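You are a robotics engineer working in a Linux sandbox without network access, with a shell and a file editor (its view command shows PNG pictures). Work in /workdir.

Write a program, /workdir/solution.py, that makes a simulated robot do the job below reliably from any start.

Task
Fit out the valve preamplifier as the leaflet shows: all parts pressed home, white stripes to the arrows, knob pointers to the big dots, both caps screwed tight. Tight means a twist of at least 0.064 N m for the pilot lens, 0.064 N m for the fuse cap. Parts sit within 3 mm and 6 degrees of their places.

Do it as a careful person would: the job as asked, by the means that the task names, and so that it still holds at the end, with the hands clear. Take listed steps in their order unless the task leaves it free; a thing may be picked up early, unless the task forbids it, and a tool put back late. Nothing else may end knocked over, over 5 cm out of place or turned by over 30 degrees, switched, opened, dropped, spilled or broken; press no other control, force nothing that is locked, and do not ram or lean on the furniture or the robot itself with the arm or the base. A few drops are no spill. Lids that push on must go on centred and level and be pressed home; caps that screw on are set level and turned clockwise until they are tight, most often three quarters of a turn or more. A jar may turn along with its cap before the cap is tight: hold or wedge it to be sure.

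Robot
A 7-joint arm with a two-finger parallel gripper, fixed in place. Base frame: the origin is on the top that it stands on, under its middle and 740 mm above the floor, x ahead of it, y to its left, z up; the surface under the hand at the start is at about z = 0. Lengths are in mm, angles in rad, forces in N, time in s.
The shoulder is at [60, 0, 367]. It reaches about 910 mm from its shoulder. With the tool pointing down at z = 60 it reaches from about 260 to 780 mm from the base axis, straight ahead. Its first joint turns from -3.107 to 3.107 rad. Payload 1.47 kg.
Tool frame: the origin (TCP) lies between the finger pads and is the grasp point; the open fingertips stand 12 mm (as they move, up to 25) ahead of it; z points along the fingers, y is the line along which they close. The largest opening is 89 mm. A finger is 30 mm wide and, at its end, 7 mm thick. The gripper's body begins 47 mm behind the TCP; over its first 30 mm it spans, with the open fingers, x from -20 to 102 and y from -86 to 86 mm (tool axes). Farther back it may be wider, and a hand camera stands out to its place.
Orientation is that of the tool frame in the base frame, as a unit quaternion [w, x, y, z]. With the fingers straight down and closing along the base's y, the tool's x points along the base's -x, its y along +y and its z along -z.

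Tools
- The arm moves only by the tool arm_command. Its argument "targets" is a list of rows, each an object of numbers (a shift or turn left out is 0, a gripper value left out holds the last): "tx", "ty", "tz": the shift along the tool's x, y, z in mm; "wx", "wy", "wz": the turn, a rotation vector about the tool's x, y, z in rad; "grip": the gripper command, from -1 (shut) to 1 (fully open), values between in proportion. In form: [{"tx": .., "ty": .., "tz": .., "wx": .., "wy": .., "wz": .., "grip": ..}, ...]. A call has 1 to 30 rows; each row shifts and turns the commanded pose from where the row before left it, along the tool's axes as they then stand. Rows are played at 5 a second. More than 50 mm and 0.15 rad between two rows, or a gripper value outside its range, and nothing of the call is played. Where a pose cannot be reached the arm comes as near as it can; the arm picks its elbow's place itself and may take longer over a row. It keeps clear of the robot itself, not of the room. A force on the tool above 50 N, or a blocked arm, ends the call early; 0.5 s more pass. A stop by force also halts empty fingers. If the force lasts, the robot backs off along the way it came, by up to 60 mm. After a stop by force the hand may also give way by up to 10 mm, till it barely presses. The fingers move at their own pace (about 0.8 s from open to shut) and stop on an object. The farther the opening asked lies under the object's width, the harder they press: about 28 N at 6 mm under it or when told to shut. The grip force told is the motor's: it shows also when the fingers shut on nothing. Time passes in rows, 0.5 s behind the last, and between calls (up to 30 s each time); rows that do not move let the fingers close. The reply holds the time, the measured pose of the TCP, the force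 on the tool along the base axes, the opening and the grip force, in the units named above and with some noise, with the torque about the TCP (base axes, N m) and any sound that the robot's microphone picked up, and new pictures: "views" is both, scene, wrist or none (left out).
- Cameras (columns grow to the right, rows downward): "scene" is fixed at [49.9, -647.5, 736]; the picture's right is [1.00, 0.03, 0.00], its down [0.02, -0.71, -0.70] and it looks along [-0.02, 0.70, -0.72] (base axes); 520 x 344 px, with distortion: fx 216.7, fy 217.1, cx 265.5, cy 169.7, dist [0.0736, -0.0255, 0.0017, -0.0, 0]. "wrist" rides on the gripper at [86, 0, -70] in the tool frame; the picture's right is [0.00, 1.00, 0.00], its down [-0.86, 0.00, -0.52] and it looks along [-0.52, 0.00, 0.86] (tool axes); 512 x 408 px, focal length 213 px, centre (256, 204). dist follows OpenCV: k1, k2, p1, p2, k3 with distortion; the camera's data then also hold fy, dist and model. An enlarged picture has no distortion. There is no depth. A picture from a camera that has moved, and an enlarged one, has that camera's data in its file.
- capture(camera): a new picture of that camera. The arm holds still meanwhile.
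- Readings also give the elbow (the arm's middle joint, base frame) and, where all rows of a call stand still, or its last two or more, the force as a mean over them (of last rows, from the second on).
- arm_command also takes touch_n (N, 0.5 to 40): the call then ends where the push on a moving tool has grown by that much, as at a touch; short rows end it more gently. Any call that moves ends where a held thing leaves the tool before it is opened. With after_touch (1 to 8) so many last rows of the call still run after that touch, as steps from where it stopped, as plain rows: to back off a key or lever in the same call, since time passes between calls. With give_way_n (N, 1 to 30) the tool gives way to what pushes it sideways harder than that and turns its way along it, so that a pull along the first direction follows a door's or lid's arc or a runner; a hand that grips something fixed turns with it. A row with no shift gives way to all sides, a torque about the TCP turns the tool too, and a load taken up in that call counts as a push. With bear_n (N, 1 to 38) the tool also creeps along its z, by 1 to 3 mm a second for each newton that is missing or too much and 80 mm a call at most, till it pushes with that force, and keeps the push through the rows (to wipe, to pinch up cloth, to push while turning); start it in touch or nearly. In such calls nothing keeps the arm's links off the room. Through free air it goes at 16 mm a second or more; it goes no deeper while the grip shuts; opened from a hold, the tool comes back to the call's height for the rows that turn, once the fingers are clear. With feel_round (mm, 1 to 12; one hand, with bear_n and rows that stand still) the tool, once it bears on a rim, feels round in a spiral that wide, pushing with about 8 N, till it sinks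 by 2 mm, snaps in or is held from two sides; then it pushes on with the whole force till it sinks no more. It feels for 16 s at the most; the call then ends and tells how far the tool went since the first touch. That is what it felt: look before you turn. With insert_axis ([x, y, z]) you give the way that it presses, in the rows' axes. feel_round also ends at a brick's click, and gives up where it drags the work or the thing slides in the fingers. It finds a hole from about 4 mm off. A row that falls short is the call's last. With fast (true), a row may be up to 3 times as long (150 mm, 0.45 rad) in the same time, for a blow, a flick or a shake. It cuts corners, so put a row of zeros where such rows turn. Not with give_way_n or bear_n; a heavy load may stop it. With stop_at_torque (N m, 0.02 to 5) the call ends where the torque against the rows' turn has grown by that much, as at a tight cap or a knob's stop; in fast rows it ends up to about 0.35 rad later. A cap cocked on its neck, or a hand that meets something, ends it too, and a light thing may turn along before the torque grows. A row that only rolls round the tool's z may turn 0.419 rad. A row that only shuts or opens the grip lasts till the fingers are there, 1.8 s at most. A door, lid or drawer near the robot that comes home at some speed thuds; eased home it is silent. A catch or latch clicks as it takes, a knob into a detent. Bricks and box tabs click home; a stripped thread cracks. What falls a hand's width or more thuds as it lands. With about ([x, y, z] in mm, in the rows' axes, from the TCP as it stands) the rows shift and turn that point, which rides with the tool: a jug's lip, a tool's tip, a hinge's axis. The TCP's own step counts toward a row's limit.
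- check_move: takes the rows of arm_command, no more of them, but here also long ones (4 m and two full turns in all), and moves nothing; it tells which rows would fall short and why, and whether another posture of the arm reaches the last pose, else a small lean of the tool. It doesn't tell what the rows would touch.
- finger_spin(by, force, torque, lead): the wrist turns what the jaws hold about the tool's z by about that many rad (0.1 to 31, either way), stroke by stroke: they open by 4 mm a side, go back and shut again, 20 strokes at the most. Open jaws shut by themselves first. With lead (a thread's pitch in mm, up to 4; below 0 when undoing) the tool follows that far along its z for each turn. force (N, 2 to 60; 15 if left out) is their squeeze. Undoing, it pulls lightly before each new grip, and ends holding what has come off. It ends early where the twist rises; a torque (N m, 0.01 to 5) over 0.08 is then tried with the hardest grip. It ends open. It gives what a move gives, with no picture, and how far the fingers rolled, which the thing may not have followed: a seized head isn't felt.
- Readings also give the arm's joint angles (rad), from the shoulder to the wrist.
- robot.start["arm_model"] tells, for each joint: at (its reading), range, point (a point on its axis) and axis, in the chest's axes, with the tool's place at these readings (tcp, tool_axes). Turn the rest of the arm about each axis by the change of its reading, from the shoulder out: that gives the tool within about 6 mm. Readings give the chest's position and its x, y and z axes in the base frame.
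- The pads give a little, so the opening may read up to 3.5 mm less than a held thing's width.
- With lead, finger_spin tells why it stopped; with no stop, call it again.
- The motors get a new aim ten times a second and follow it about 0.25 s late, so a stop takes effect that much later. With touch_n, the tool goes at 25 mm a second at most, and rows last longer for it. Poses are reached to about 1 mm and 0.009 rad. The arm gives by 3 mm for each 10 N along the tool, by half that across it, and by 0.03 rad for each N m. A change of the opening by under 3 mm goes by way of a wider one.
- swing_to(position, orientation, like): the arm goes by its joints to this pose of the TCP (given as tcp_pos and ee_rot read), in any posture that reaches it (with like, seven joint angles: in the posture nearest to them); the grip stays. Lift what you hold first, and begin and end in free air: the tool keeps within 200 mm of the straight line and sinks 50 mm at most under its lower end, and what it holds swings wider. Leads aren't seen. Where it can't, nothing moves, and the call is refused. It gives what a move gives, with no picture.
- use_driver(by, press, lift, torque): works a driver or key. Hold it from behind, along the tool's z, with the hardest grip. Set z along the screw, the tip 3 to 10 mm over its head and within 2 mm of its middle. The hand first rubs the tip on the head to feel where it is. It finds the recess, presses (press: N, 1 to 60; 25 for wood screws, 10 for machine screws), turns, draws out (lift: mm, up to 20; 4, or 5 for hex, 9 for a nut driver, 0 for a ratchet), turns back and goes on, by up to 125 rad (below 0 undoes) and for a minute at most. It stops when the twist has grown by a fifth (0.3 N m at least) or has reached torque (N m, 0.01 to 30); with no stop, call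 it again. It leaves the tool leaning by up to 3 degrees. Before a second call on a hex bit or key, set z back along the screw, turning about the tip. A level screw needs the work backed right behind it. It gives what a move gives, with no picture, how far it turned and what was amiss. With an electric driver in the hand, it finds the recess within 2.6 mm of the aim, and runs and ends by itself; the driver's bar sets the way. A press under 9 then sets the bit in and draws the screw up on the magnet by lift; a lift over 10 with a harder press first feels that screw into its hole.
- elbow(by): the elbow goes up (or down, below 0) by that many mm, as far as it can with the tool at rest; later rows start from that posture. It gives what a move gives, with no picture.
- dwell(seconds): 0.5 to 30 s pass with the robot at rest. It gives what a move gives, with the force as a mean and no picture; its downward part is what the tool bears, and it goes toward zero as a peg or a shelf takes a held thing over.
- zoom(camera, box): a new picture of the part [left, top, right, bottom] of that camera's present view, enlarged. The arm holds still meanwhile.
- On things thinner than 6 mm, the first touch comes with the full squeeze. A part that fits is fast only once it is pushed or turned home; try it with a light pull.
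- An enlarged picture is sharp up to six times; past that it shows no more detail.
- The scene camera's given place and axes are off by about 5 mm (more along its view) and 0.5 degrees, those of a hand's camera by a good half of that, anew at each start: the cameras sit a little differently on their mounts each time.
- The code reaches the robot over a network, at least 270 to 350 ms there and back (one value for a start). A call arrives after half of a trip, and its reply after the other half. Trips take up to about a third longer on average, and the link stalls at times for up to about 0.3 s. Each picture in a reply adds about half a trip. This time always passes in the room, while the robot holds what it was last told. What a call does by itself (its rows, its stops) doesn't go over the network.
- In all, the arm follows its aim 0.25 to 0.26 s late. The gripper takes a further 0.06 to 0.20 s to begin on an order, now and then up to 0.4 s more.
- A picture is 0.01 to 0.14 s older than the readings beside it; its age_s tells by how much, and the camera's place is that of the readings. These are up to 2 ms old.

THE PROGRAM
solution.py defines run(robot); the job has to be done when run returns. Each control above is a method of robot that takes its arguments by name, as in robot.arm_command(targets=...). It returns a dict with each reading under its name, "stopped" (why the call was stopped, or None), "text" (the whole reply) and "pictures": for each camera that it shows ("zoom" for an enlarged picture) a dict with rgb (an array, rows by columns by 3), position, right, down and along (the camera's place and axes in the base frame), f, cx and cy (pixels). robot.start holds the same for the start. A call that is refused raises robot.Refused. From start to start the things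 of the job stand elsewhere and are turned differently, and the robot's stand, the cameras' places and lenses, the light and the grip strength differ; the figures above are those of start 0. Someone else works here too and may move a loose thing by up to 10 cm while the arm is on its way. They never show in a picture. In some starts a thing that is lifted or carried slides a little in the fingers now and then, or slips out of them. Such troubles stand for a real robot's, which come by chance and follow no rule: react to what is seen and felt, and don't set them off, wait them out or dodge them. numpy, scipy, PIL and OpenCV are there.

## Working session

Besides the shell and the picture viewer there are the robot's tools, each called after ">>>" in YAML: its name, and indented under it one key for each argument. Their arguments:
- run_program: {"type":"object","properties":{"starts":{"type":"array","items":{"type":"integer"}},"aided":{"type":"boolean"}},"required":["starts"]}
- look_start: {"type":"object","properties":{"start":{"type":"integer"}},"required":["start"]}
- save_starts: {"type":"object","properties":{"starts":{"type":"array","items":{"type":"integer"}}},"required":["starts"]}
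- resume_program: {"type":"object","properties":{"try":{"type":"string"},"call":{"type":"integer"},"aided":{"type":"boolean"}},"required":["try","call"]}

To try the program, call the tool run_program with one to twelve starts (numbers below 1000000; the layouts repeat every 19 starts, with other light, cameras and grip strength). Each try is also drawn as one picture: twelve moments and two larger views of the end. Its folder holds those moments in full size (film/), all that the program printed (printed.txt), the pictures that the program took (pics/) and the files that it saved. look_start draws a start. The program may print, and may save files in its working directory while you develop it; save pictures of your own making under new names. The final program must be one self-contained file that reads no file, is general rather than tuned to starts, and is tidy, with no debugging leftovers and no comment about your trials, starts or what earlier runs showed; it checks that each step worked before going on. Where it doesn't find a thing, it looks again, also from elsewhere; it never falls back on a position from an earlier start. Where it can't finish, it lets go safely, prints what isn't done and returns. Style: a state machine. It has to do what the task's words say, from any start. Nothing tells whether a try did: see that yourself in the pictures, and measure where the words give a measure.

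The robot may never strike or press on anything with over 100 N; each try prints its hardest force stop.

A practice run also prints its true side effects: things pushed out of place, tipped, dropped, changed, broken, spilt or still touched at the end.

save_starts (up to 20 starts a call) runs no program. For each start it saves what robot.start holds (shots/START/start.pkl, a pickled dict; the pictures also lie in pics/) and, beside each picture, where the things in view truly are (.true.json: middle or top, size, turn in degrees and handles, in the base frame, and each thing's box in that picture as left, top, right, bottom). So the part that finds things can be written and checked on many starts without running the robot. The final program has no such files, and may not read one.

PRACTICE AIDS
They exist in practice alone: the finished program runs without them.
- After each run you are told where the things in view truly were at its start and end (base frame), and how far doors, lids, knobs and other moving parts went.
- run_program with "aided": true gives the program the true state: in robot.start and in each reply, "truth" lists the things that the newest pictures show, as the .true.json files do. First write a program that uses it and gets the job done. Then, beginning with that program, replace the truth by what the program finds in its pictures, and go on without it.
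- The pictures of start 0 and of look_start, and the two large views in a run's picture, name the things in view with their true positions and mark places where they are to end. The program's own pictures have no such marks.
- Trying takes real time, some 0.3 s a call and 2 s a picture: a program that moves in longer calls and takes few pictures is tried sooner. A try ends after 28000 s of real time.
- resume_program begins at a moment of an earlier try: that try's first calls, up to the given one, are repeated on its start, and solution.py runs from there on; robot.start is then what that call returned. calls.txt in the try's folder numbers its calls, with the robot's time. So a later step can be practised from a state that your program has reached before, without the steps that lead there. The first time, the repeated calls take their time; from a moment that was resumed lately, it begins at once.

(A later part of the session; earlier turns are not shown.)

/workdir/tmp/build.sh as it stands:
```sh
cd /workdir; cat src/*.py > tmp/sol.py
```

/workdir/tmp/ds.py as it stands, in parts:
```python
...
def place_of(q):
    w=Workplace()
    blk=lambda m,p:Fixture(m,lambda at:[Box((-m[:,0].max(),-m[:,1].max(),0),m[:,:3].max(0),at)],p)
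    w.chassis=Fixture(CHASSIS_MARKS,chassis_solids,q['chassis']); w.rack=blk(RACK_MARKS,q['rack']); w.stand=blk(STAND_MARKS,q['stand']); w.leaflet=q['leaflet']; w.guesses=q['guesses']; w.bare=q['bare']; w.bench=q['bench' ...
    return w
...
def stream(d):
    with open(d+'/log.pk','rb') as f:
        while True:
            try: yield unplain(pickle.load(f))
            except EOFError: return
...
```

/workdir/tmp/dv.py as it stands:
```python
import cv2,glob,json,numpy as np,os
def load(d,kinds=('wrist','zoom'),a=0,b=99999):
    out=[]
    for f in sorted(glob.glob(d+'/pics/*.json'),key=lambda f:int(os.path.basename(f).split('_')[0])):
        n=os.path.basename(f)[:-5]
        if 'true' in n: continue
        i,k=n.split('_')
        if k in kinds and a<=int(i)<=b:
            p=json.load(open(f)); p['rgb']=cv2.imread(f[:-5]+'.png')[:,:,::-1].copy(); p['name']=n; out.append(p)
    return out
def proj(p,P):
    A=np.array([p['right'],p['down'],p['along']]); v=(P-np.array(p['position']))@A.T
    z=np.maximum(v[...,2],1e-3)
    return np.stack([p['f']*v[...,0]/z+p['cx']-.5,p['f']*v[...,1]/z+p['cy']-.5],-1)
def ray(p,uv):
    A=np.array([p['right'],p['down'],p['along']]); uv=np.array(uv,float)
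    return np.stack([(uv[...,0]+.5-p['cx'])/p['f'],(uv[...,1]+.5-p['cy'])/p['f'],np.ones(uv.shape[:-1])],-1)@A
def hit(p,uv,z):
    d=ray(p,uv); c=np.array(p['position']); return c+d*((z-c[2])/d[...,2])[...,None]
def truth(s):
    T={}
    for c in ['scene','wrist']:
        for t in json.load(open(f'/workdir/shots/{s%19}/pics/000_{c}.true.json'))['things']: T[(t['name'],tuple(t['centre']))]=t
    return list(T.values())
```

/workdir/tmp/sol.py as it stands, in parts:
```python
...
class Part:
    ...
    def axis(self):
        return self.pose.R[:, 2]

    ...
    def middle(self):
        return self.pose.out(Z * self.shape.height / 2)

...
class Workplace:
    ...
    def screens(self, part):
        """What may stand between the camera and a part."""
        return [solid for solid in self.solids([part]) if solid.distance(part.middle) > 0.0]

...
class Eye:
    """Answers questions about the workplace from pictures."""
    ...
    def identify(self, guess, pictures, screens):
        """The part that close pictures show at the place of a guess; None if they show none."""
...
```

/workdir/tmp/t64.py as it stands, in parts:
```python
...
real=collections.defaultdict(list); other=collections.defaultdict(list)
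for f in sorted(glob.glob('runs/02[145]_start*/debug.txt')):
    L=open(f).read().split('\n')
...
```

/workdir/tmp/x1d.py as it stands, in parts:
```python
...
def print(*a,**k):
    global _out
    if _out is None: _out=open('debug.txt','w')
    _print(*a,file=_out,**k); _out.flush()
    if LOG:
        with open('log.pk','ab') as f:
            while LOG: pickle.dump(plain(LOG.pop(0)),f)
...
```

```bash
cd /workdir; cat src/70_job.py
```

```text
# ----------------------------------------------------------------------- job

class State(Enum):
    SURVEY = auto()
    CHOOSE = auto()
    SEARCH = auto()
    LOOK = auto()
    PLAN = auto()
    MAKE_ROOM = auto()
    SHIFT_CHASSIS = auto()
    PICK = auto()
    CARRY = auto()
    PUT = auto()
    TIGHTEN = auto()
    PRESS = auto()
    CHECK = auto()
    RECOVER = auto()
    REPLAN = auto()
    FINISH = auto()
    END = auto()


MOST_LOOKS, MOST_SEARCHES, MOST_SETBACKS, MOST_CHASSIS_SHIFTS, MOST_REFITS = 20, 3, 6, 6, 2
HIGHEST_COST, COST_OF_FAILURE = 9.0, 1.5
SEATING_FORCE, TIGHT_TORQUE, LEAST_SCREWING, THREAD_PITCH = 11.0, 0.1, 8.5, 1.5
MOST_TWIST, MOST_HEIGHT = 4.5 * DEG, 2.2


class Job:
    """The state machine. Each state has a method of its name, which gives the next state."""

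    def __init__(self, robot):
        self.arm, self.place = Arm(robot), Workplace()
        self.pilot = Pilot(self.arm, self.place)
        self.eye = Eye(self.pilot)
        self.seat = self.part = self.plan = self.held = None
        self.early, self.stuck, self.failed = [], [], []
        self.tries, self.setbacks, self.pressed = Counter(), 0, False

    def run(self):
        state = State.SURVEY
        while state is not State.END:
            try:
                state = getattr(self, "on_" + state.name.lower())()
            except (Trouble, self.arm.robot.Refused) as trouble:
                print(f"{state.name.lower()}: {trouble}")
                self.setbacks += 1
                self.failed += [self.plan] * (state in (State.PICK, State.CARRY, State.PUT))
                state = State.END if state is State.FINISH else State.RECOVER if self.setbacks <= MOST_SETBACKS else State.FINISH

    def may_try(self, what, most):
        """Counts a try at something; tells whether it is one of the first so many."""
        self.tries[what] += 1
        return self.tries[what] <= most

    # Finding the next part and a way to move it

    def on_survey(self):
        if not self.eye.survey():
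            return State.FINISH
        self.early = hemmed_in_later(self.place)
        print("early", [part.kind for part in self.early])  # DEBUG
        return State.CHOOSE

    def on_choose(self):
        """Takes up an open seat of the first step that is not done, and a part for it."""
        place = self.place
        open_ = place.open_seats()
        if not open_:
            return State.FINISH
        step = next(step for step in STEPS if open_[0] in step)
        self.seat = min((seat for seat in step if seat in open_), key=lambda seat: self.tries[seat] // 4)
        self.setbacks, self.stuck = 0, []
        if place.lack_of_room(place.chassis.pose) > 2 and self.may_try((step[0], "shift"), 1):
            return State.SHIFT_CHASSIS
        loose = place.loose()
        self.part = next(iter([part for part in loose if part in self.early] + [part for part in loose if part.kind == self.seat.kind]), None)
        print("==", self.seat.name, "t", round(self.arm.reply["t"]))  # DEBUG
        return State.LOOK if self.part else State.SEARCH

    def on_search(self):
        """Looks over the whole bench again for the part that the seat needs."""
        kind = self.seat.kind
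        if not self.may_try(kind, MOST_SEARCHES):
            return State.FINISH
        self.eye.seek_everywhere(kind, SWEEPS[self.tries[kind] % 2])
        return State.CHOOSE

    def on_look(self):
        if not self.may_try(self.seat, MOST_LOOKS):
            return State.FINISH
        guess, self.part = self.part, self.eye.study(self.part)
        self.place.forget(guess)
        if self.part:
            self.place.note(self.part)
        if self.part and self.part.kind == guess.kind:
            return State.PLAN
        if guess.sure or (guess.merit > 0.14 and not guess.fallen):
            self.eye.seek(guess.kind, guess.middle, 130)
        return State.CHOOSE

    def on_plan(self):
        """Finds a way to bring the part to its seat, or else to a place from which it can be taken better."""
        planner, part = Planner(self.place, self.part), self.part
        wanted = part.kind == self.seat.kind and part.marked
        choices = [(lambda: [seat_target(self.place, self.seat)] * wanted, 0), (planner.standing_targets, 1.3), (planner.lying_targets, 3.2)]
        for again in (False, True):
            self.pilot.straighten(anyway=again)
            self.plan, bound = None, HIGHEST_COST
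            for targets, least in choices[:2 if part.stands else 3]:
                if bound > least + 0.7 * part.moves:
                    better = sorted((plan for plan in planner.plans(targets()) if self.rating(plan) < bound), key=self.rating)
                    self.plan = next(filter(self.is_possible, better), self.plan)
                    bound = self.rating(self.plan) if self.plan else bound
            if self.plan:
                g = part.pose.inverse() @ self.plan.take  # DEBUG
                print(" plan %.1f" % self.plan.cost, "seat" if self.plan.target.seat else self.plan.target.pose.p.round(), "slant %.0f" % (angle_between(g.R[:, 2], -Z) / DEG), "gap", self.plan.gap, "w", self.plan.width)  # DEBUG
                return State.PICK
        print(" no plan; take cost %.1f" % planner.take_cost)  # DEBUG
        LOG.append(("noplan", world_of(self.place), part))  # DEBUG
        return State.MAKE_ROOM

    def rating(self, plan):
        """A plan's cost, and more for each one like it that has failed."""
        return plan.cost + COST_OF_FAILURE * sum(alike(plan.take, other.take) or alike(plan.put, other.put) for other in self.failed)

    def hovers(self, plan):
        """The poses above where the part is taken and where it is put, at which the hand's swings end."""
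        relief, hand = self.pilot.relief(), hand_points(round(plan.opening))
        load = (plan.put.inverse() @ plan.goal).out(self.part.shape.skin())
        return (self.pilot.hover(plan.take.shifted(40 * way_out(plan.take.R)), hand, relief),
                self.pilot.hover(plan.put.shifted(Z * (plan.target.depth + 25)), np.r_[hand, load], relief))

    def is_possible(self, plan):
        first, second = self.hovers(plan)
        second, last = (self.pilot.flipping_pose(second),) * 2 if needs_flip(second.p, second.R) else (second, plan.put)
        relief, hand = self.pilot.relief(), hand_points(round(plan.opening))
        legs = [self.pilot.route(*ends, hand, relief) for ends in ((self.arm.pose, first), (first, second))]
        return all(legs) and self.arm.can_follow(plan.opening, legs[0] + [plan.take], legs[1] + [last])

    # Making room

    def on_make_room(self):
        """Frees a part that cannot be taken: by moving a neighbour first, or else by pushing the part."""
        place, part = self.place, self.part
        self.stuck.append(part)
        enough = min(Planner(place, part).take_cost, HIGHEST_COST - 2) - 1
        for other in sorted((other for other in place.loose() if other not in self.stuck), key=lambda other: norm(other.middle - part.middle))[:4]:
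            if Planner(place, part, place.solids([part, other])).take_cost < enough:
                print(" neighbour", other.kind)  # DEBUG
                self.part = other
                return State.LOOK
        for part in [part for part in self.stuck if part in place.loose()]:
            outcome = self.shove(part_pushes(place, part), 12)
            if outcome:
                place.forget(part)
                self.part = replace(part, pose=outcome, fallen=True)
                place.note(self.part)
                return State.LOOK
        return State.CHOOSE

    def on_shift_chassis(self):
        """Pushes the chassis a little, as a seat is too near the robot."""
        place, chassis = self.place, self.place.chassis
        outcome = self.shove(chassis_pushes(place), 40)
        if outcome is None:
            return State.CHOOSE
        chassis.pose = outcome
        if not self.eye.find_again(chassis):
            raise Trouble("the chassis is not to be seen")
        print(" lack %.1f" % place.lack_of_room(chassis.pose), place.chassis_home.gap(chassis.pose))  # DEBUG
        return State.SHIFT_CHASSIS if place.lack_of_room(chassis.pose) > 2 and self.may_try("shift", MOST_CHASSIS_SHIFTS) else State.CHOOSE

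    def shove(self, pushes, force):
        """Does the first of these pushes that the arm can do; gives its outcome, or None if there is none."""
        arm, pilot, hand = self.arm, self.pilot, hand_points(SHUT)
        pilot.straighten(anyway=True)
        for push in pushes[:12]:
            back, relief = -push.start.R[:, 2], pilot.relief()
            route = pilot.route(arm.pose, pilot.hover(push.start.shifted(40 * back), hand, relief), hand, relief)
            if route and arm.can_follow(SHUT, route + [push.start], [push.start.shifted(push.shift)]):
                print(" push %.1f" % push.cost, push.start.p.round(), push.shift.round(), back.round(2))  # DEBUG
                pilot.travel(route[-1], SHUT)
                if not arm.close_in(push.start, back, (40,), 20.0) or not arm.close_in(push.start, back, (15, 0), touch_n=6):
                    raise Trouble(f"the fingers met something on their way to a push: {arm.hindrance}")
                end = push.start.shifted(push.shift)
                for _ in range(4):
                    if arm.pose.gap(end)[0] < 3 or not arm.follow([end], 4.0, touch_n=force):
                        break
                    print(" pushed", (arm.pose.p - push.start.p).round(1), arm.force, arm.hindrance)  # DEBUG
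                print(" pushed", (arm.pose.p - push.start.p).round(1), arm.force, arm.hindrance)  # DEBUG
                arm.ease_off()
                arm.close_in(arm.pose.shifted(-5 * unit(push.shift)), back, (0, 40), 10.0)
                pilot.rise()
                return push.outcome
        print(" no push among", len(pushes))  # DEBUG
        return None

    # Moving a part

    def on_pick(self):
        arm, plan = self.arm, self.plan
        self.pilot.travel(self.hovers(plan)[0], plan.opening)
        part = self.eye.still_there(self.part)
        if part is None:
            return State.LOOK
        take, way = part.pose @ self.part.pose.inverse() @ plan.take, way_out(plan.take.R)
        if not (arm.close_in(take, way, (40,), 20.0) and arm.close_in(take, way, (20, 4, 1, 0), touch_n=6)) or norm(arm.pose.p - take.p) > 3:
            raise Trouble(f"the fingers did not get to the {part.kind}: {arm.hindrance}")
        print(" take miss", (arm.pose.p - take.p).round(1), end="")  # DEBUG
        arm.grip(0)
        print(" width", arm.width, "force", arm.force, arm.reply["grip_force"])  # DEBUG
        if not self.holds():
            arm.grip(plan.opening)
            raise Trouble(f"the fingers did not close on the {part.kind}")
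        self.place.forget(self.part)
        self.hold(replace(part, pose=between_pads(arm.pose.inverse() @ part.pose)))
        self.eye.hand_picture(self.held)  # DEBUG
        if not arm.shift(way * 30, 10.0):
            raise Trouble(f"the {part.kind} did not come up: {arm.hindrance}")
        return State.CARRY

    def hold(self, part):
        """Notes what is in the hand, in the tool's frame."""
        self.held, self.place.in_hand = part, part and part.kind
        self.pilot.load = part.pose.out(part.shape.skin()) if part else np.zeros((0, 3))

    def holds(self):
        return -4.5 < self.arm.width - self.plan.width < 5

    def let_go(self):
        """Opens the fingers a little and draws them off the part."""
        arm = self.arm
        arm.ease_off()
        arm.grip(self.plan.width + 2 * RELEASE_GAP)
        self.hold(None)
        arm.shift(way_out(arm.pose.R) * 30, 10.0)
        self.pilot.rise()

    @property
    def carried(self):
        """The part in the hand, in the base frame."""
        return replace(self.held, pose=self.arm.pose @ self.held.pose)

    @property
    def put_pose(self):
        return self.plan.goal @ self.held.pose.inverse()

    def height_left(self):
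        return self.arm.pose.p[2] - self.put_pose.p[2]

    def on_carry(self):
        """Brings the part just above its target, and measures there where that is and how the part sits in the hand."""
        arm, plan, target, fixture = self.arm, self.plan, self.plan.target, self.plan.target.fixture
        self.pilot.go_above(self.put_pose.shifted(Z * (target.depth + 25)))
        if fixture and not self.eye.stayed(fixture, self.carried.solid):
            before, aimed_at = fixture.pose, plan.goal
            if not self.eye.find_again(fixture):
                raise Trouble(f"the place for the {self.held.kind} is not to be seen")
            plan.goal = fixture.pose @ before.inverse() @ aimed_at
            if norm(plan.goal.p - aimed_at.p) > 10:
                raise Trouble(f"the place for the {self.held.kind} has moved")
            self.pilot.go_above(self.put_pose.shifted(Z * (target.depth + 25)))
        if not arm.close_in(self.put_pose, Z, (target.depth + 20,), touch_n=5) or not self.holds():
            raise Trouble(f"the {self.held.kind} did not arrive above its place")
        before = self.put_pose
        self.hold(self.eye.in_hand(self.held))
        shift, twist = before.gap(self.put_pose)
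        if shift > 6 or twist > 7 * DEG:
            raise Trouble(f"the {self.held.kind} has shifted in the fingers")
        return State.PUT

    def on_put(self):
        arm, target, put = self.arm, self.plan.target, self.put_pose
        snaps, arm.news = target.seat is not None and target.seat.snaps, ""

        def arrived():
            return "heard: snap" in arm.news if snaps else self.height_left() < 2.5

        free = arm.close_in(put, Z, (target.depth + 9, target.depth + 4), touch_n=5)
        print(" trim", end="")  # DEBUG
        free = free and arm.trim(put.shifted(Z * (target.depth + 3)), touch_n=5)
        if free and arm.close_in(put, Z, np.arange(17, target.depth - 6, 20)[::-1], 4.0, touch_n=5):
            arm.follow([put.shifted(-Z * (6 if snaps else 0 if target.seat and target.seat.short else 3))], 1.5, touch_n=SEATING_FORCE if snaps else 3)
        print(" put", (arm.pose.p - put.p).round(1), arm.force, "snap" in arm.news, end="")  # DEBUG
        if target.depth and not arrived() and self.holds():
            if self.height_left() < 4:
                arm.follow([put.shifted(-Z * 9)], 1.5, touch_n=SEATING_FORCE)
            else:
                arm.ease_off()
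                arm.call("arm_command", targets=[{}] * 3, bear_n=SEATING_FORCE, feel_round=4, insert_axis=(-Z @ arm.pose.R).tolist())
            print(" felt", (arm.pose.p - put.p).round(1), arm.force, "snap" in arm.news, str(arm.reply["stopped"])[:90], end="")  # DEBUG
        print()  # DEBUG
        if not self.holds() or not (arrived() or self.height_left() < 5):
            raise Trouble(f"the {self.held.kind} did not go in")
        if target.screwed:
            return State.TIGHTEN
        if not target.seat:
            self.place.note(replace(self.held, pose=self.plan.goal, moves=self.held.moves + 1))
            self.let_go()
            return State.CHOOSE
        home = snaps and arrived()
        self.leave_in_seat()
        return State.CHECK if home else State.PRESS

    def leave_in_seat(self):
        self.place.fitted.append(self.seat)
        self.failed, self.pressed = [], False
        self.let_go()

    def on_tighten(self):
        """Screws a cap down. One that binds early or never gets tight is taken off again."""
        arm, rolled = self.arm, 0.0
        arm.ease_off()
        for _ in range(3):
            arm.call("finger_spin", by=8.0, lead=THREAD_PITCH, torque=TIGHT_TORQUE, force=20)
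            rolled += abs(float(re.search(r"fingers rolled: (\S+)", arm.reply["text"])[1]))
            print(" spin", (arm.pose.p - self.put_pose.p).round(1), rolled, arm.reply["stopped"])  # DEBUG
            if "rose" in arm.reply["text"]:
                break
        least = LEAST_SCREWING if self.may_try((self.seat, "screw"), 1) else LEAST_SCREWING / 2
        if "rose to the torque" in arm.reply["text"] and rolled > least:
            self.leave_in_seat()
            return State.CHECK
        arm.call("finger_spin", by=-min(rolled + 4, 30), lead=-THREAD_PITCH, force=30)
        arm.grip(0)
        raise Trouble(f"the {self.held.kind} did not screw down as it should")

    # Making sure

    def on_press(self):
        """Presses a part home from above with the fingers shut, and feels how high it stands."""
        arm, part = self.arm, self.place.fitted_part(self.seat)
        press, self.pressed = press_pose(self.place, part), True
        if press is None:
            return State.CHECK
        self.pilot.go_above(press.shifted(Z * 30), SHUT)
        if arm.close_in(press, Z, (20, 14), touch_n=5):
            arm.follow([press.shifted(-Z * 8)], 1.5, touch_n=SEATING_FORCE + 4 if self.seat.snaps else 5)
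        height = arm.pose.p[2] - press.p[2]
        print(" pressed", (arm.pose.p - press.p).round(1), arm.force)  # DEBUG
        arm.follow([press.shifted(Z * 50)], 20.0)
        arm.grip(50)
        if abs(height) < MOST_HEIGHT + 1:
            return State.CHECK
        return self.reopen_seat(replace(part, pose=part.pose.shifted(Z * max(height, 0))))

    def on_check(self):
        """Looks whether the part sits home and, if it has a mark, faces the right way."""
        due, seen = self.place.fitted_part(self.seat), self.eye.inspect(self.seat)
        if not self.pressed and not self.seat.screwed and (seen is None or seen.pose.p[2] > due.pose.p[2] + MOST_HEIGHT):
            return State.PRESS
        if seen and seen.marked and due.pose.gap(seen.pose)[1] > MOST_TWIST and self.may_try((self.seat, "refit"), MOST_REFITS):
            return self.reopen_seat(due)
        return State.CHOOSE

    def reopen_seat(self, part):
        """Counts what is in the seat as a loose part again."""
        print(f"the {self.seat.name} does not sit right")
        self.place.fitted.remove(self.seat)
        self.part = replace(part, sure=True, merit=1.0, fallen=True)
        self.place.note(self.part)
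        return State.LOOK

    # When something has gone wrong

    def on_recover(self):
        """Backs off, and goes on from how things then stand."""
        arm, place = self.arm, self.place
        lost, lost_at = place.in_hand if self.held and not self.holds() else None, arm.pose.p
        print(" recover", arm.pose.p.round(), arm.force, arm.width, arm.reply["stopped"], arm.reply["joint angles"], self.held and off_truth(self.carried))  # DEBUG
        if lost:
            self.hold(None)
        arm.shift((Z if self.held else way_out(arm.pose.R)) * 40, 10.0)
        if not place.chassis:
            return State.SURVEY
        self.pilot.rise()
        self.pilot.straighten(anyway=True)
        if lost:
            self.eye.seek(lost, lost_at, 200)
        return State.REPLAN if self.held else State.CHOOSE

    def on_replan(self):
        """Finds a new way for the part in the hand: to its seat once more, after that to some free place."""
        planner, tool, width = Planner(self.place, self.carried), self.arm.pose, self.plan.width
        again = [seat_target(self.place, self.seat)] * (self.plan.target.seat is not None and self.setbacks < 3)
        plans = planner.plans_as_held(tool, width, again) or planner.plans_as_held(tool, width, planner.standing_targets() + planner.lying_targets())
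        if not plans:
            return State.FINISH
        self.plan = min(plans, key=lambda plan: plan.cost + COST_OF_FAILURE * sum(alike(plan.put, other.put) for other in self.failed))
        print(" replan %.1f" % self.plan.cost, "seat" if self.plan.target.seat else self.plan.goal.p.round())  # DEBUG
        return State.CARRY

    def on_finish(self):
        """Lets go, takes the hand clear, and says what is not done."""
        undone = [seat.name for seat in self.place.open_seats()]
        print("Not done: " + ", ".join(undone) if undone else "All parts are fitted.")
        if self.held:
            self.arm.shift(-Z * self.arm.pose.p[2], 10.0, touch_n=4)
            self.let_go()
        self.arm.shift(Z * max(260 - self.arm.pose.p[2], 0))
        return State.END


def between_pads(pose):
    """A pose in the tool's frame as the closing pads leave it: centred between them, its axis along them."""
    return Pose(pose.p * vec(1, 0, 1), axes_from(pose.R[:, 2] * vec(1, 0, 1), pose.R[:, 0]))


def run(robot):
    Job(robot).run()
```

```bash
cd /workdir; cat src/35_finding.py; cat tmp/ds.py tmp/t25.py tmp/t26.py tmp/x1.py tmp/t63.py
```

```text
# ------------------------------------------------------------- finding parts

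TINT_LOW, TINT_STEP, TINT_COUNT = vec(-1.2, -1.5, -2.8), vec(0.025, 0.025, 0.2), (140, 110, 22)


@lru_cache(None)
def paint_table():
    """For each tint: how like each paint it is, and last, how like the bench or the blocks."""
    tints = np.float32(TINT_LOW + TINT_STEP * np.indices(TINT_COUNT).reshape(3, -1, 1).transpose(1, 2, 0))
    strange = strangeness(tints)
    layers = [likeness(tints, paint) * (1 if paint in MIRRORS else strange) for paint in PAINTS]
    return np.array([(127 * layer[:, 0]).astype(np.int8) for layer in layers + [np.maximum(1 - strange, likeness(tints, "wood"))]])


class Clues:
    """A picture's edges and tints, in a form against which many guesses are scored quickly."""

    def __init__(self, picture, screens):
        self.picture = picture
        columns, rows = np.meshgrid(*(np.linspace(0, size - 1, int(size) // 3) for size in picture.size))
        depths = first_entry(picture.camera.p, np.stack([columns, rows, 1 + 0 * rows], -1) @ np.linalg.inv(picture.matrix).T, screens)
        depths = cv2.resize(np.minimum(depths + 4, 9999).astype(np.int16), picture.size.astype(int), interpolation=cv2.INTER_NEAREST)
        free, steps = picture.free(), np.round((picture.tints() - TINT_LOW) / TINT_STEP).astype(np.int32)
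        self.tints = np.ravel_multi_index(cv2.split(steps), TINT_COUNT, "clip").astype(np.int32).ravel()
        self.cosine, self.sine = ((127 * layer).astype(np.int8).ravel() for layer in cv2.split(picture.edges(1.7)))
        self.depths = (depths * free).astype(np.int16).ravel()

    def foreign(self):
        """Near 1 where the picture shows neither the bench nor a block."""
        return 1 - paint_table()[-1][self.tints].reshape(self.picture.rgb.shape[:2]) / np.float32(127)

    def tally(self, shape, feet, axes, count, totals):
        """Adds for each guess how well its edges, its halo and each of its paints agree, and how much of each shows."""
        picture, camera, middles = self.picture, self.picture.camera, feet + axes * shape.height / 2
        chosen = np.flatnonzero(picture.inside(picture.project(middles), -10))
        if not len(chosen):
            return
        sights = camera.p - middles[chosen]
        views = 100 * np.round(angle_between(sights, axes[chosen]) / 0.12) + np.round(np.log(norm(sights)) / 0.5)
        lens = np.array([[1, 0, 0.5], [0, 1, 0.5], [0, 0, 1]]) @ picture.matrix
        across = unit(np.cross(axes[chosen], sights))
        frames = np.float32(np.stack([np.cross(across, axes[chosen]), across, axes[chosen], feet[chosen] - camera.p]) @ lens.T)
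        width, height = picture.size.astype(np.int32)
        for view in np.unique(views):
            stencil, shown = shape.stencil(0.12 * (view // 100), np.exp(0.5 * (view % 100)), count)
            layers = np.repeat([-1] + [list(PAINTS).index(shape.paints[k][2]) for k in shown], count // 6)
            starts = np.r_[0, count + np.arange(len(shown) + 1) * (count // 6)]
            sizes, group = np.diff(starts, append=count + len(layers)), np.flatnonzero(views == view)
            for some in np.array_split(group, len(group) // 1500 + 1):
                u, v, depth = frames[:, some].T @ stencil
                u, v = u / depth, v / depth
                du, dv = u[:, :count] - u[:, count:2 * count], v[:, :count] - v[:, count:2 * count]
                index = np.clip(v[:, count:], 0, height - 1).astype(np.int32) * width + np.clip(u[:, count:], 0, width - 1).astype(np.int32)
                rim, seen = index[:, :count], np.float32(depth[:, count:] < self.depths[index])
                agree = (self.cosine[rim] * (dv * dv - du * du) - self.sine[rim] * (2 * du * dv)) / (du * du + dv * dv + 1e-9)
                values = np.c_[agree, paint_table()[layers, self.tints[index[:, count:]]]] * seen / 127
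                sums = np.add.reduceat(np.stack([values, seen], 1), starts, 2) / sizes
                totals[np.ix_(chosen[some], (0, 1), [0, 1] + [k + 2 for k in shown])] += sums * sums[:, 1:, :1]


def agreements(shape, feet, axes, clues, count=36):
    totals = np.zeros((len(feet), 2, 2 + len(shape.paints)), np.float32)
    for one in clues:
        one.tally(shape, feet, axes, count, totals)
    return np.maximum(totals[:, 0], 0) / (totals[:, 1] + 1e-3), totals[:, 1] / (totals[:, 1] + 0.25)


def merits(shape, feet, axes, clues, count=36):
    """How well the pictures bear out these guesses, from 0 to 1."""
    values, seen = agreements(shape, feet, axes, clues, count)
    paints = np.exp((np.sum(seen[:, 2:] * np.log(values[:, 2:] + 0.03), 1) - 0.2) / (seen[:, 2:].sum(1) + 0.1))
    return seen[:, 0] * values[:, 0] * (0.6 + 0.4 * values[:, 1]) * paints ** 0.5


@dataclass(eq=False)
class Part:
    """A part; where it has a stripe or a pointer and that was seen, its x axis points to it."""
    kind: str
    pose: Pose
    merit: float = 0.0
    marked: bool = False
    sure: bool = False
    fallen: bool = False
    moves: int = 0

    @property
    def shape(self):
        return SHAPES[self.kind]

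    @property
    def axis(self):
        return self.pose.R[:, 2]

    @property
    def middle(self):
        return self.pose.out(Z * self.shape.height / 2)

    @property
    def stands(self):
        return self.axis[2] > 0.99

    @property
    def solid(self):
        return Cylinder(self.shape.radius, 0, self.shape.height, self.pose)

    def enters(self, other):
        spine = self.pose.out(np.outer(np.linspace(*self.shape.outline[[0, -1], 1] + vec(3, -3), 9), Z))
        return np.sort(other.solid.distance(spine))[1] < 0.3 * self.shape.radius

    def clashes(self, other):
        return norm(self.pose.p - other.pose.p) < 220 and (self.enters(other) or other.enters(self))

    def turned(self, angle):
        return replace(self, pose=self.pose @ upright(0 * Z, angle))


def polish(part, clues, steps):
    """Moves a guess uphill. One that does not stand may also lean and rise."""
    shape, middle, axis = part.shape, part.middle, part.axis
    sways = [0.0] if abs(axis[2]) > 0.999 else [-1.0, 0, 1]
    moves = np.array(list(product([-1.0, 0, 1], [-1.0, 0, 1], sways, sways, sways)))
    for step in steps:
        axes = unit(axis + moves[:, 3:] @ axes_from(axis, Z)[:, :2].T * 2 * step / shape.height)
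        middles = middle + step * moves[:, :3]
        scores = merits(shape, middles - axes * shape.height / 2, axes, clues, 72)
        middle, axis = middles[scores.argmax()], axes[scores.argmax()]
    return Part(part.kind, Pose(middle - axis * shape.height / 2, axes_from(axis, X)), scores.max())


def best_guesses(kind, lots, clues, count):
    """The best of many lots of feet and axes, each at a place of its own."""
    shape, hopeful = SHAPES[kind], []
    for feet, axes in lots:
        scores = merits(shape, feet, axes, clues)
        hopeful.append([column[scores > 0.03] for column in (feet, axes, scores)])
    feet, axes, scores = map(np.concatenate, zip(*hopeful))
    middles, found = feet + axes * shape.height / 2, []
    while len(found) < count and scores.any():
        best = scores.argmax()
        found.append(polish(Part(kind, Pose(feet[best], axes_from(axes[best], X))), clues, (1.5, 1.5, 0.75)))
        scores[(norm(middles - middles[best]) < 0.8 * shape.radius + 6) & (axes @ axes[best] > 0.5)] = 0
    return found


def refine(part, pictures, screens, reaches=(2.5, 1.5, 0.8, 0.5)):
    """Fits a part to close pictures; gives it anew, and the share of its edges that were met."""
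    slack = vec(4, 4, 0.3, 0.003, 0.003, 0) if abs(part.axis[2]) > 0.999 else vec(4, 4, 3, 0.1, 0.1, 0.1)
    pose, share = fit(part.shape.edges, part.pose, pictures, slack, reaches, screens)
    return replace(part, pose=pose), share


def mark_evidence(part, picture, screens, angles):
    """For each angle round a part: how much a picture shows a white line there, and how well it could."""
    part = replace(part, pose=fit(part.shape.edges, part.pose, [picture], vec(1, 1, 1, 0.002, 0.002, 0), (1, 0.6, 0.4), screens)[0])
    start, end, width = part.shape.mark
    radius, height = np.linspace(start, end, 12).T
    ways = level(angles[:, None, None] + np.outer(width / radius, (-0.85, -0.25, 0, 0.25, 0.85)))
    points = part.pose.out(radius[:, None, None] * ways + height[:, None, None] * Z)
    across, up = unit(np.subtract(end, start))
    normals, eye = (up * level(angles) - across * Z) @ part.pose.R.T, picture.camera.p
    pixels = picture.project(points)
    white = pick(picture.tones(max(0.1 * width * picture.scale(part.middle), 0.5)).min(-1), pixels)
    shown = (pick(picture.free(), pixels).min(-1) > 0.99) & ~hidden(points[:, :, 2], eye, screens)
    contrast = np.where(shown, white[..., 1:4].min(-1) - np.maximum(white[..., 0], white[..., 4]), np.nan)
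    contrast = np.take_along_axis(np.sort(contrast, 1), (0.3 * shown.sum(1)).astype(int)[:, None], 1)[:, 0]
    facing = np.sum(normals * unit(eye - points[:, 6, 2]), -1)
    dazzled = np.clip((5.55 - np.median(white[..., [0, 4]], (1, 2))) / 0.4, 0.1, 1)
    return np.nan_to_num(contrast), np.clip((facing - 0.2) / 0.4, 0, 1) * (shown.mean(1) > 0.6) * dazzled


def find_mark(part, pictures, screens):
    """The angle round a part's axis of its stripe or pointer, and how clearly that shows."""
    angles = np.arange(360) * DEG
    contrasts, weights = np.array([mark_evidence(part, picture, screens, angles) for picture in pictures]).transpose(1, 0, 2)
    score = np.sum(weights * np.sqrt(np.clip(contrasts, 0, 1)), 0) / (weights.sum(0) + 0.3)
    score = ndimage.uniform_filter1d(score, 3, mode="wrap")
    near = (score.argmax() + np.arange(-12, 13)) % 360
    return np.angle(np.sum(np.maximum(score[near] - 0.4 * score.max(), 0) * np.exp(1j * angles[near]))), score.max()
import sys; sys.path.insert(0,'/workdir/tmp')
from dv import load, truth
from sol import *
import pickle,glob,time,os
np.set_printoptions(precision=2,suppress=True,legacy='1.25',linewidth=200)
def rundir(s): return glob.glob(f'/workdir/runs/01[34]_start{s}')[0]
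def survey(s,cal=True):
    L=Lens(); f=f'/workdir/tmp/cal{s}.pk'
    if cal and os.path.exists(f): d=pickle.load(open(f,'rb')); L.error=d['error']; L.bench_tint=d.get('table_tint',d.get('bench_tint'))
    return [Picture(p,L,88.8) for p in load(rundir(s),('zoom',))]
def things(s):
    T={}
    for t in truth(s)+pickle.load(open(rundir(s)+'/truth.pk','rb')): T[(t['name'],tuple(np.round(np.array(t['centre'])/1)))]=t
    out=[]
    for t in T.values():
        if not any(o['name']==t['name'] and norm(np.subtract(o['centre'],t['centre']))<8 for o in out): out.append(t)
    return out
def chassis_true(s):
    t=[t for t in things(s) if 'chassis' in t['name']][0]; return upright([*t['centre'][:2],0],t['yaw']*DEG)
def gam(i,g=.6): return np.ascontiguousarray((255*(i[:,:,::-1]/255.)**g).astype(np.uint8))
NAMES={'tall glass valve':['power valve'],'rectifier glass valve':['rectifier'],'short glass valve':['pre valve'],'valve shield':['shield'],'input transformer':['input transformer'],'output transformer':['output transformer'],'pointer knob':['black knob','red knob'],'pilot bulb':['bulb'],'cartridge fuse':['fuse'],'pilot lens':['lens'],'fuse cap':['fuse cap']}
def crop(part,P,k=0,size=110,scr=(),draw=True):
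    m=part.middle; V=[p for p in P if p.inside(p.project(m),15) and not hidden(m,p.camera.p,scr)]
    if not V: return np.zeros((size,size,3),np.uint8)
    V.sort(key=lambda p:-p.scale(m)); p=V[min(k,len(V)-1)]; u=p.project(m); h=p.scale(m)*max(part.shape.height*.65,25); z=size/2/h
    M=np.array([[z,0,size/2-z*u[0]],[0,z,size/2-z*u[1]]]); im=gam(cv2.warpAffine(p.rgb,M,(size,size),flags=cv2.INTER_CUBIC))
    if draw:
        e=p.project(part.pose.out(part.shape.edges(part.pose.into(p.camera.p),3)[0]))@M[:,:2].T+M[:,2]
        for q in e.round().astype(int):
            if 0<=q[0]<size and 0<=q[1]<size: im[q[1],q[0]]=(0,255,255)
    return im
def label(im,t):
    cv2.putText(im,t,(1,10),0,.36,(0,0,0),3); cv2.putText(im,t,(1,10),0,.36,(255,255,255),1); return im
def sheet(ims,cols,f='/workdir/tmp/a.png'):
    ims=list(ims)
    while len(ims)%cols: ims.append(ims[0]*0)
    cv2.imwrite(f,np.vstack([np.hstack(ims[i:i+cols]) for i in range(0,len(ims),cols)]))
def unplain(o,L=None):
    if isinstance(o,dict):
        if o.get('cls')=='Lens' and L is not None: return L
        d={k:unplain(v,L) for k,v in o.items() if k!='cls'}
        if 'cls' not in o: return d
        x=globals()[o['cls']].__new__(globals()[o['cls']]); x.__dict__.update(d); return x
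    if isinstance(o,list): return [unplain(v,L) for v in o]
    return o
def logof(d):
    o=pickle.load(open(d+'/log.pk','rb')); g=unplain(o,unplain(o['lens'])); w=Workplace(); q=g['place']
    blk=lambda m,p:Fixture(m,lambda at:[Box((-m[:,0].max(),-m[:,1].max(),0),m[:,:3].max(0),at)],p)
    w.chassis=Fixture(CHASSIS_MARKS,chassis_solids,q['chassis']); w.rack=blk(RACK_MARKS,q['rack']); w.stand=blk(STAND_MARKS,q['stand']); w.leaflet=q['leaflet']; w.guesses=q['guesses']; w.bare=q['bare']; w.bench=q['bench']; w.chart=Chart(q['chassis'].p,720,4.0)
    return g,w
def plain(o):
    if isinstance(o,dict): return {k:plain(v) for k,v in o.items()}
    if isinstance(o,(list,tuple)): return [plain(v) for v in o]
    if isinstance(o,(Pose,Part,Picture,Lens)): return dict(plain(o.__dict__),cls=type(o).__name__)
    return o
def place_of(q):
    w=Workplace()
    blk=lambda m,p:Fixture(m,lambda at:[Box((-m[:,0].max(),-m[:,1].max(),0),m[:,:3].max(0),at)],p)
    w.chassis=Fixture(CHASSIS_MARKS,chassis_solids,q['chassis']); w.rack=blk(RACK_MARKS,q['rack']); w.stand=blk(STAND_MARKS,q['stand']); w.leaflet=q['leaflet']; w.guesses=q['guesses']; w.bare=q['bare']; w.bench=q['bench']; w.chart=Chart(q['chassis'].p,720,4.0)
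    return w
def cached(s): return place_of(unplain(pickle.load(open(f'/workdir/tmp/world{s}.pk','rb'))))
def stream(d):
    with open(d+'/log.pk','rb') as f:
        while True:
            try: yield unplain(pickle.load(f))
            except EOFError: return
def overlay(pic,part,size=200,pose=None):
    im=gam(pic.rgb); pose=pose or part.pose
    e=pic.project(pose.out(part.shape.edges(pose.into(pic.camera.p),2)[0]))
    k=size/im.shape[0]; im=cv2.resize(im,None,fx=k,fy=k,interpolation=cv2.INTER_AREA)
    for q in ((e+.5)*k-.5).round().astype(int):
        if 0<=q[0]<im.shape[1] and 0<=q[1]<im.shape[0]: im[q[1],q[0]]=(0,255,255)
    return im
from ds import *
def desc(pl,part):
    if pl is None: return '-'
    g=part.pose.inverse()@pl.take; r,l=wrist_parts(pl.take.p,pl.take.R); r2,l2=wrist_parts(pl.put.p,pl.put.R)
    return '%.1f(sl%.0f c%.0f)'%(pl.cost,angle_between(g.R[:,2],-Z)/DEG*np.sign(g.R[2,0]),contact_length([x for x in part.shape.waists if 2*x[0]==pl.width][0],g))
def layout(s,verbose=True):
    w=cached(s); out=[]
    for seat in SEATS:
        t0=time.time(); res=[]
        for part in [p for p in w.loose() if p.kind==seat.kind]:
            if not part.stands and part.axis[2]<.9: part.pose=Pose(part.pose.p,axes_from(part.axis,Z))
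            P=Planner(w,part); f=lambda T:(P.plans(T)+[None])[0]
            d=f([seat_target(w,seat)]); st=ly=None
            if d is None or d.cost>1.5: st=f(P.standing_targets())
            if d is None and st is None: ly=f(P.lying_targets())
            res.append((min([x.cost for x in (d,st,ly) if x]+[99]),part,d,st,ly))
            if res[-1][0]<1.5: break
        if not res: print(s,seat.name,'NO PART'); w.fitted.append(seat); continue
        c,part,d,st,ly=min(res,key=lambda r:r[0])
        if verbose or c>2: print(s,seat.name,part.middle.round(),'r%.0f'%stretch(part.middle),'up' if part.stands else 'ly%.0f'%(wrap(heading_of(-part.axis)-bearing(part.middle))/DEG),desc(d,part),desc(st,part),desc(ly,part),'%.1fs'%(time.time()-t0))
        w.forget(part); w.fitted.append(seat)
if __name__=='__main__':
    for s in sys.argv[2:]: layout(int(s),sys.argv[1]=='v')
from ds import *
def why(w,part,target=None,P=None):
    P=P or Planner(w,part)
    for waist in part.shape.waists:
        g=grips_of(part.shape,waist); sl=np.round(angle_between(g.R[:,:,2],-Z)/DEG*np.sign(g.R[:,2,0]))
        pose=target.pose if target else part.pose
        p,R=g.around(pose,sides_of(pose)); st=strain(p,R); c=P.put_costs(g,target,sides_of(pose)) if target else P.costs(g,pose,sides_of(pose),3.5)
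        print(part.kind,waist,part.middle.round(),part.axis,' '.join('%d:%d/%d'%(s,np.isfinite(c[sl==s]).sum(),np.isfinite(st[sl==s]).sum()) for s in np.unique(sl)))
def topview(w,f='/workdir/tmp/a.png',mid=vec(400,0,0),half=800,cell=2.0):
    r=Relief(w.solids(),mid,half,cell,(0,)); h=r.layers[0].reshape(r.count,-1); im=cv2.applyColorMap(np.clip(h*1.6,0,255).astype(np.uint8),cv2.COLORMAP_JET)
    im[(w.chart.at(w.bench,np.stack(np.meshgrid(*(r.corner[k]+cell*np.arange(r.count) for k in (0,1)),[0]),-1)[:,:,0])<.5)&(h==0)]=0
    for q in w.loose():
        u=((q.pose.p[:2]-r.corner)/cell).astype(int); cv2.circle(im,tuple(map(int,u)),3,(255,255,255),-1)
    cv2.circle(im,tuple(map(int,(SHOULDER[:2]-r.corner)/cell)),int(717/cell),(255,255,255),1)
    im=np.ascontiguousarray(im[::-1]); cv2.imwrite(f,im); return im
def near(w,xy): return min(w.loose(),key=lambda p:norm(p.middle[:2]-xy))

import os
START=int(os.getcwd().split('start')[-1])
ONLY={74:['pilot lens'],93:['pilot lens'],66:['fuse cap'],85:['fuse cap'],69:['fuse cap'],88:['fuse cap'],68:['fuse cap'],87:['fuse cap'],82:['pilot lens'],73:['pilot lens','fuse cap']}[START]
Workplace.open_seats=lambda self:[s for s in SEATS if s not in self.fitted and s.name in ONLY]
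hemmed_in_later=lambda place:[]
def own(self):
    arm=self.arm; arm.ease_off(); rolled=0; width=self.plan.width
    a,b=map(float,re.search(r"z of: \[(\S+), (\S+)\]",arm.reply['text']).groups())
    hi=min(a-.25,1.1); lo=max(b+.25,hi-2.2); hi=min(a-.25,lo+2.2); home=Pose(self.put_pose.p,arm.pose.R); print(' range',a,b,lo,hi,arm.joints)
    def at(angle,z): return Pose([*home.p[:2],z],home.R@turn(Z*angle))
    z=arm.pose.p[2]
    for k in range(16):
        if k or lo<-.3:
            arm.grip(width+9); now=heading_of((home.R.T@arm.pose.R)[:,0])
            now=now if k==0 else last
            arm.call('arm_command',targets=arm.rows([at(x,z) for x in np.linspace(now,lo,4)[1:]]))
            print('  back',(arm.pose.p-home.p).round(1),arm.force,arm.joints,arm.hindrance)
            arm.grip(0); start=lo
        else: start=0
        n=int((hi-start)/(.3 if rolled+hi-start<10.5 else .1))+1; d=(hi-start)/n
        R0=arm.pose.R
        ok=arm.call('arm_command',targets=[dict(wz=d,tz=d*1.5/6.283)]*n,stop_at_torque=0.1)
        got=heading_of((R0.T@arm.pose.R)[:,0]); rolled+=got; last=start+got; z-=got*1.5/6.283
        print('  stroke %.2f %.2f'%(got,rolled),(arm.pose.p-home.p).round(1),arm.force,arm.reply['moment'],arm.width,arm.joints,arm.reply['text'].split('chest axes')[-1][-200:].replace('\n',' '))
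        if not ok: break
    arm.call('dwell',seconds=1); print('  dwell',arm.reply['moment'],arm.force)
    self.leave_in_seat()
    return State.CHECK
if START in (74,66,69,68,82,73): Job.on_tighten=own
from ds import *
for d in ['runs/024_start68','runs/025_start87','runs/024_start82','runs/024_start70','runs/021_start59','runs/021_start65']:
    e=next(e for e in stream(d) if e[0]=='world'); w=place_of(e[1]); L=e[2]; old=w.leaflet
    P=of_the_bench([Picture(p,L,88.8) for p in load(d,('zoom',),0,60)])
    w.take_stock(P); print(d,old.into(w.leaflet.p).round(1),old.gap(w.leaflet)[1]/DEG)
d='runs/024_start82'
e=next(e for e in stream(d) if e[0]=='world'); w=place_of(e[1]); L=e[2]
ref=[p for p in cached(25).loose() if norm(p.middle-vec(370,734,19))<40]; print([(p.kind,p.middle,p.axis,p.merit) for p in ref])
ims=[]
for a,b in ((325,328),(563,566),(325,338)):
    P=[Picture(p,L,88.8) for p in load(d,('zoom',),a,b)]; print([p['name'] for p in load(d,('zoom',),a,b)])
    clues=[Clues(p.reduced(vec(370,734,19),1.3),[]) for p in P]
    g=polish(ref[0],clues,(3,3,1.5,.75)); print(g.middle,g.axis,g.merit,agreements(g.shape,g.pose.p[None],g.axis[None],clues,72))
    r,sh=refine(g,P,[]); print(r.middle,r.axis,sh)
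    ims+=[cv2.resize(overlay(p,r,300),(376,300)) for p in P[:2]]
sheet(ims,4)
```

```bash
cd /workdir; for d in runs/021_* runs/024_* runs/025_*; do grep -H " spin" $d/debug.txt | cut -c1-130 | sed 's/debug.txt//;s/runs.//'; done | head -70; grep -h "finger_spin" runs/024_start70/texts.txt runs/024_start71/texts.txt runs/025_start93/texts.txt | cut -c1-420 | head -8
```

```text
021_start59/: spin [ 0.  -0.2 -3. ] s rolled: 7.994 strokes: 4
021_start59/: spin [ 0.4 -0.  -4.3] s rolled: 4.468 strokes: 4 stopped: the twist at the wrist rose to the torque as
021_start60/: spin [ 0.3  0.3 -2.2] s rolled: 7.994 strokes: 4
021_start60/: spin [ 0.2  0.2 -2.6] s rolled: 4.294 strokes: 4 stopped: the twist at the wrist rose to the torque as
021_start60/: spin [ 0.2 -0.3 -1.6] s rolled: 7.994 strokes: 4
021_start60/: spin [ 0.6 -0.3 -3. ] s rolled: 4.224 strokes: 4 stopped: the twist at the wrist rose to the torque as
021_start61/: spin [-0.6  0.8 -3.2] s rolled: 7.994 strokes: 4
021_start61/: spin [-0.5  0.8 -4.5] s rolled: 4.224 strokes: 4 stopped: the twist at the wrist rose to the torque as
021_start61/: spin [ 0.9  0.4 -2. ] s rolled: 7.994 strokes: 4
021_start61/: spin [ 1.2  0.7 -3.2] s rolled: 4.311 strokes: 4 stopped: the twist at the wrist rose to the torque as
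021_start62/: spin [-0.1  0.5 -2.6] s rolled: 7.994 strokes: 4
021_start62/: spin [-0.   0.4 -3.4] s rolled: 4.189 strokes: 4 stopped: the twist at the wrist rose to the torque as
021_start62/: spin [ 0.1  0.7 -1.3] s rolled: 7.994 strokes: 4
021_start62/: spin [ 0.2  0.7 -2.2] s rolled: 4.224 strokes: 4 stopped: the twist at the wrist rose to the torque as
021_start64/: spin [-0.1  0.3 -3.6] t press of base, trunk or arm so far: 38 N stops so far: 1 fingers rolled: 7.994
021_start64/: spin [ 0.   0.4 -4. ] t press of base, trunk or arm so far: 38 N stops so far: 1 fingers rolled: 4.119
021_start64/: spin [ 0.9 -0.1 -1.9] t press of base, trunk or arm so far: 38 N stops so far: 1 fingers rolled: 7.994
021_start64/: spin [ 0.5  0.  -3.4] t press of base, trunk or arm so far: 38 N stops so far: 1 fingers rolled: 4.276
021_start67/: spin [-0.3  0.1 -2.1] s rolled: 7.994 strokes: 4
021_start67/: spin [-0.6  0.2 -3.7] s rolled: 4.451 strokes: 4 stopped: the twist at the wrist rose to the torque as
021_start67/: spin [ 0.4 -0.1 -2.5] s rolled: 7.994 strokes: 4
021_start67/: spin [ 0.3 -0.2 -3.5] s rolled: 4.381 strokes: 4 stopped: the twist at the wrist rose to the torque as
024_start66/: spin [-1.2  2.1 -3.8] 7.994 None
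024_start66/: spin [-0.5  1.1 -4.2] 12.357 the twist at the wrist rose to the torque asked for
024_start70/: spin [ 0.5  0.1 -2.9] 7.994 None
024_start70/: spin [-0.2 -0.7 -3.8] 12.549 the twist at the wrist rose to the torque asked for
024_start70/: spin [-0.2 -0.5 -1.8] 7.994 None
024_start70/: spin [-0.1  0.  -2.7] 12.549 the twist at the wrist rose to the torque asked for
024_start71/: spin [ 0.5 -0.4 -2.7] 7.994 None
024_start71/: spin [ 0.3 -0.4 -4.2] 12.288 the twist at the wrist rose to the torque asked for
024_start71/: spin [ 0.5  0.2 -2.5] 7.994 None
024_start71/: spin [ 0.5  0.5 -4.2] 12.375 the twist at the wrist rose to the torque asked for
024_start73/: spin [ 0.1 -0.4 -3. ] 7.994 None
024_start73/: spin [-0.1  0.1 -4.2] 12.567 the twist at the wrist rose to the torque asked for
024_start73/: spin [ 0.2  0.6 -2.4] 7.994 None
024_start73/: spin [ 0.1  0.3 -3.2] 12.375 the twist at the wrist rose to the torque asked for
024_start74/: spin [  2.2 -19.4  -0.5] 4.887 the arm was blocked (hand on something outside); the commanded pose is 
024_start74/: spin [  2.8 -18.8  -0.1] 4.887 the arm was blocked (hand on something outside); the commanded pose is 
024_start74/: spin [ 10.5 -19.5  -2. ] 9.425 None
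024_start78/: spin [-0.7  0.2 -2.9] 7.994 None
024_start78/: spin [-1.1  0.3 -4. ] 12.183 the twist at the wrist rose to the torque asked for
024_start78/: spin [-1.1 -1.4 -2.6] 7.994 None
024_start78/: spin [-0.7 -0.1 -3.9] 12.445 the twist at the wrist rose to the torque asked for
025_start93/: spin [ 0.9  0.2 -4.2] 7.994 None
025_start93/: spin [ 0.2 -0.4 -5.7] 12.375 the twist at the wrist rose to the torque asked for
748 finger_spin 1358.8 [208.8, 475.1, 93.8] [-0.1, -1.0, 0.2] 37.6 [1.785, 0.564, -0.508, 2.121, 0.517, 0.564, 3.061] | fingers rolled: 7.994 strokes: 3
749 finger_spin 1392.7 [208.1, 474.3, 92.9] [0.5, -0.2, 1.2] 37.1 [1.185, 0.494, 0.079, 2.138, -0.065, 0.506, 0.775] | fingers rolled: 4.555 strokes: 4 stopped: the twist at the wrist rose to the torque asked for
813 finger_spin 1516.1 [208.3, 204.5, 101.9] [-0.3, 0.7, -0.7] 34.5 [0.349, -0.124, 0.696, 3.002, 0.325, 0.25, 2.714] | fingers rolled: 7.994 strokes: 3
814 finger_spin 1549.6 [208.4, 205.0, 101.0] [-0.4, 0.0, 0.8] 34.7 [0.611, -0.101, 0.382, 3.004, 0.131, 0.239, 0.328] | fingers rolled: 4.555 strokes: 4 stopped: the twist at the wrist rose to the torque asked for
786 finger_spin 1418.4 [208.7, 524.9, 93.1] [-0.3, -0.3, 0.7] 38.4 [1.246, 0.611, 0.047, 1.925, -0.023, 0.607, 0.946] | fingers rolled: 7.994 strokes: 4
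787 finger_spin 1444.3 [208.5, 524.9, 91.6] [0.7, 0.0, 0.5] 37.3 [1.276, 0.613, 0.017, 1.923, 0.007, 0.607, 1.307] | fingers rolled: 4.294 strokes: 4 stopped: the twist at the wrist rose to the torque asked for
817 finger_spin 1528.6 [208.9, 255.3, 100.4] [-0.3, -0.3, 0.2] 34.8 [1.014, 0.021, 0.028, 2.859, -0.033, 0.272, 0.539] | fingers rolled: 7.994 strokes: 4
818 finger_spin 1554.0 [208.9, 255.6, 98.7] [-0.2, -0.1, -0.4] 33.9 [0.857, 0.03, 0.18, 2.859, -0.059, 0.262, 1.127] | fingers rolled: 4.381 strokes: 4 stopped: the twist at the wrist rose to the torque asked for
```

```bash
cd /workdir; export OMP_NUM_THREADS=1 OPENBLAS_NUM_THREADS=1; sh tmp/build.sh; cat > tmp/t70.py <<'E'
from ds import *
d='runs/024_start82'
e=next(e for e in stream(d) if e[0]=='world'); w=place_of(e[1]); L=e[2]
class P: pass
pil=P(); pil.place=w; pil.arm=None
eye=Eye(pil)
for e in stream(d):
    if e[0]=='nothing':
        g,pics=e[1],e[2]
        for p in pics: p.lens=L
        t0=time.time(); r=eye.identify(g,pics,w.screens(g)) if pics else None
        print('->',r and (r.kind,r.middle.round(),r.axis.round(2)),'%.0fs'%(time.time()-t0))
E
timeout 500 python3 tmp/t70.py 2>&1 | cut -c1-220 | tail -24
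```

```text
 identify power valve [531. 223. 159.] 0.10: [('fuse', '0.21', '0.39'), ('fuse', '0.13', '0.34'), ('fuse', '0.13', '0.28')]
-> None 3s
 identify power valve [530. 195. 159.] 0.09: [('fuse', '0.23', '0.30'), ('fuse', '0.21', '0.41'), ('fuse', '0.20', '0.41'), ('power valve', '0.16', '0.25'), ('black knob', '0.17', '0.29')]
-> None 2s
 identify power valve [534. 163. 159.] 0.09: [('fuse', '0.18', '0.43'), ('fuse', '0.16', '0.41'), ('fuse', '0.16', '0.27'), ('shield', '0.19', '0.21')]
-> None 1s
 identify power valve [332. 814.  15.] 0.08: [('fuse', '0.16', '0.46'), ('shield', '0.15', '0.27')]
-> None 1s
 identify power valve [202. 516.  60.] 0.03: []
-> None 0s
 identify power valve [314. 348. 129.] 0.19: [('fuse', '0.22', '0.51'), ('power valve', '0.11', '0.23'), ('power valve', '0.11', '0.24'), ('shield', '0.16', '0.25'), ('power valve', '0.10', '0.18')]
-> None 2s
 identify power valve [525. 469. 159.] 0.11: [('fuse', '0.17', '0.40'), ('fuse', '0.12', '0.24'), ('fuse', '0.12', '0.22')]
-> None 2s
 identify power valve [316. 349. 129.] 0.19: [('fuse', '0.23', '0.58'), ('power valve', '0.12', '0.18'), ('power valve', '0.12', '0.23'), ('power valve', '0.11', '0.21'), ('shield', '0.16', '0.30')]
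-> None 2s
```

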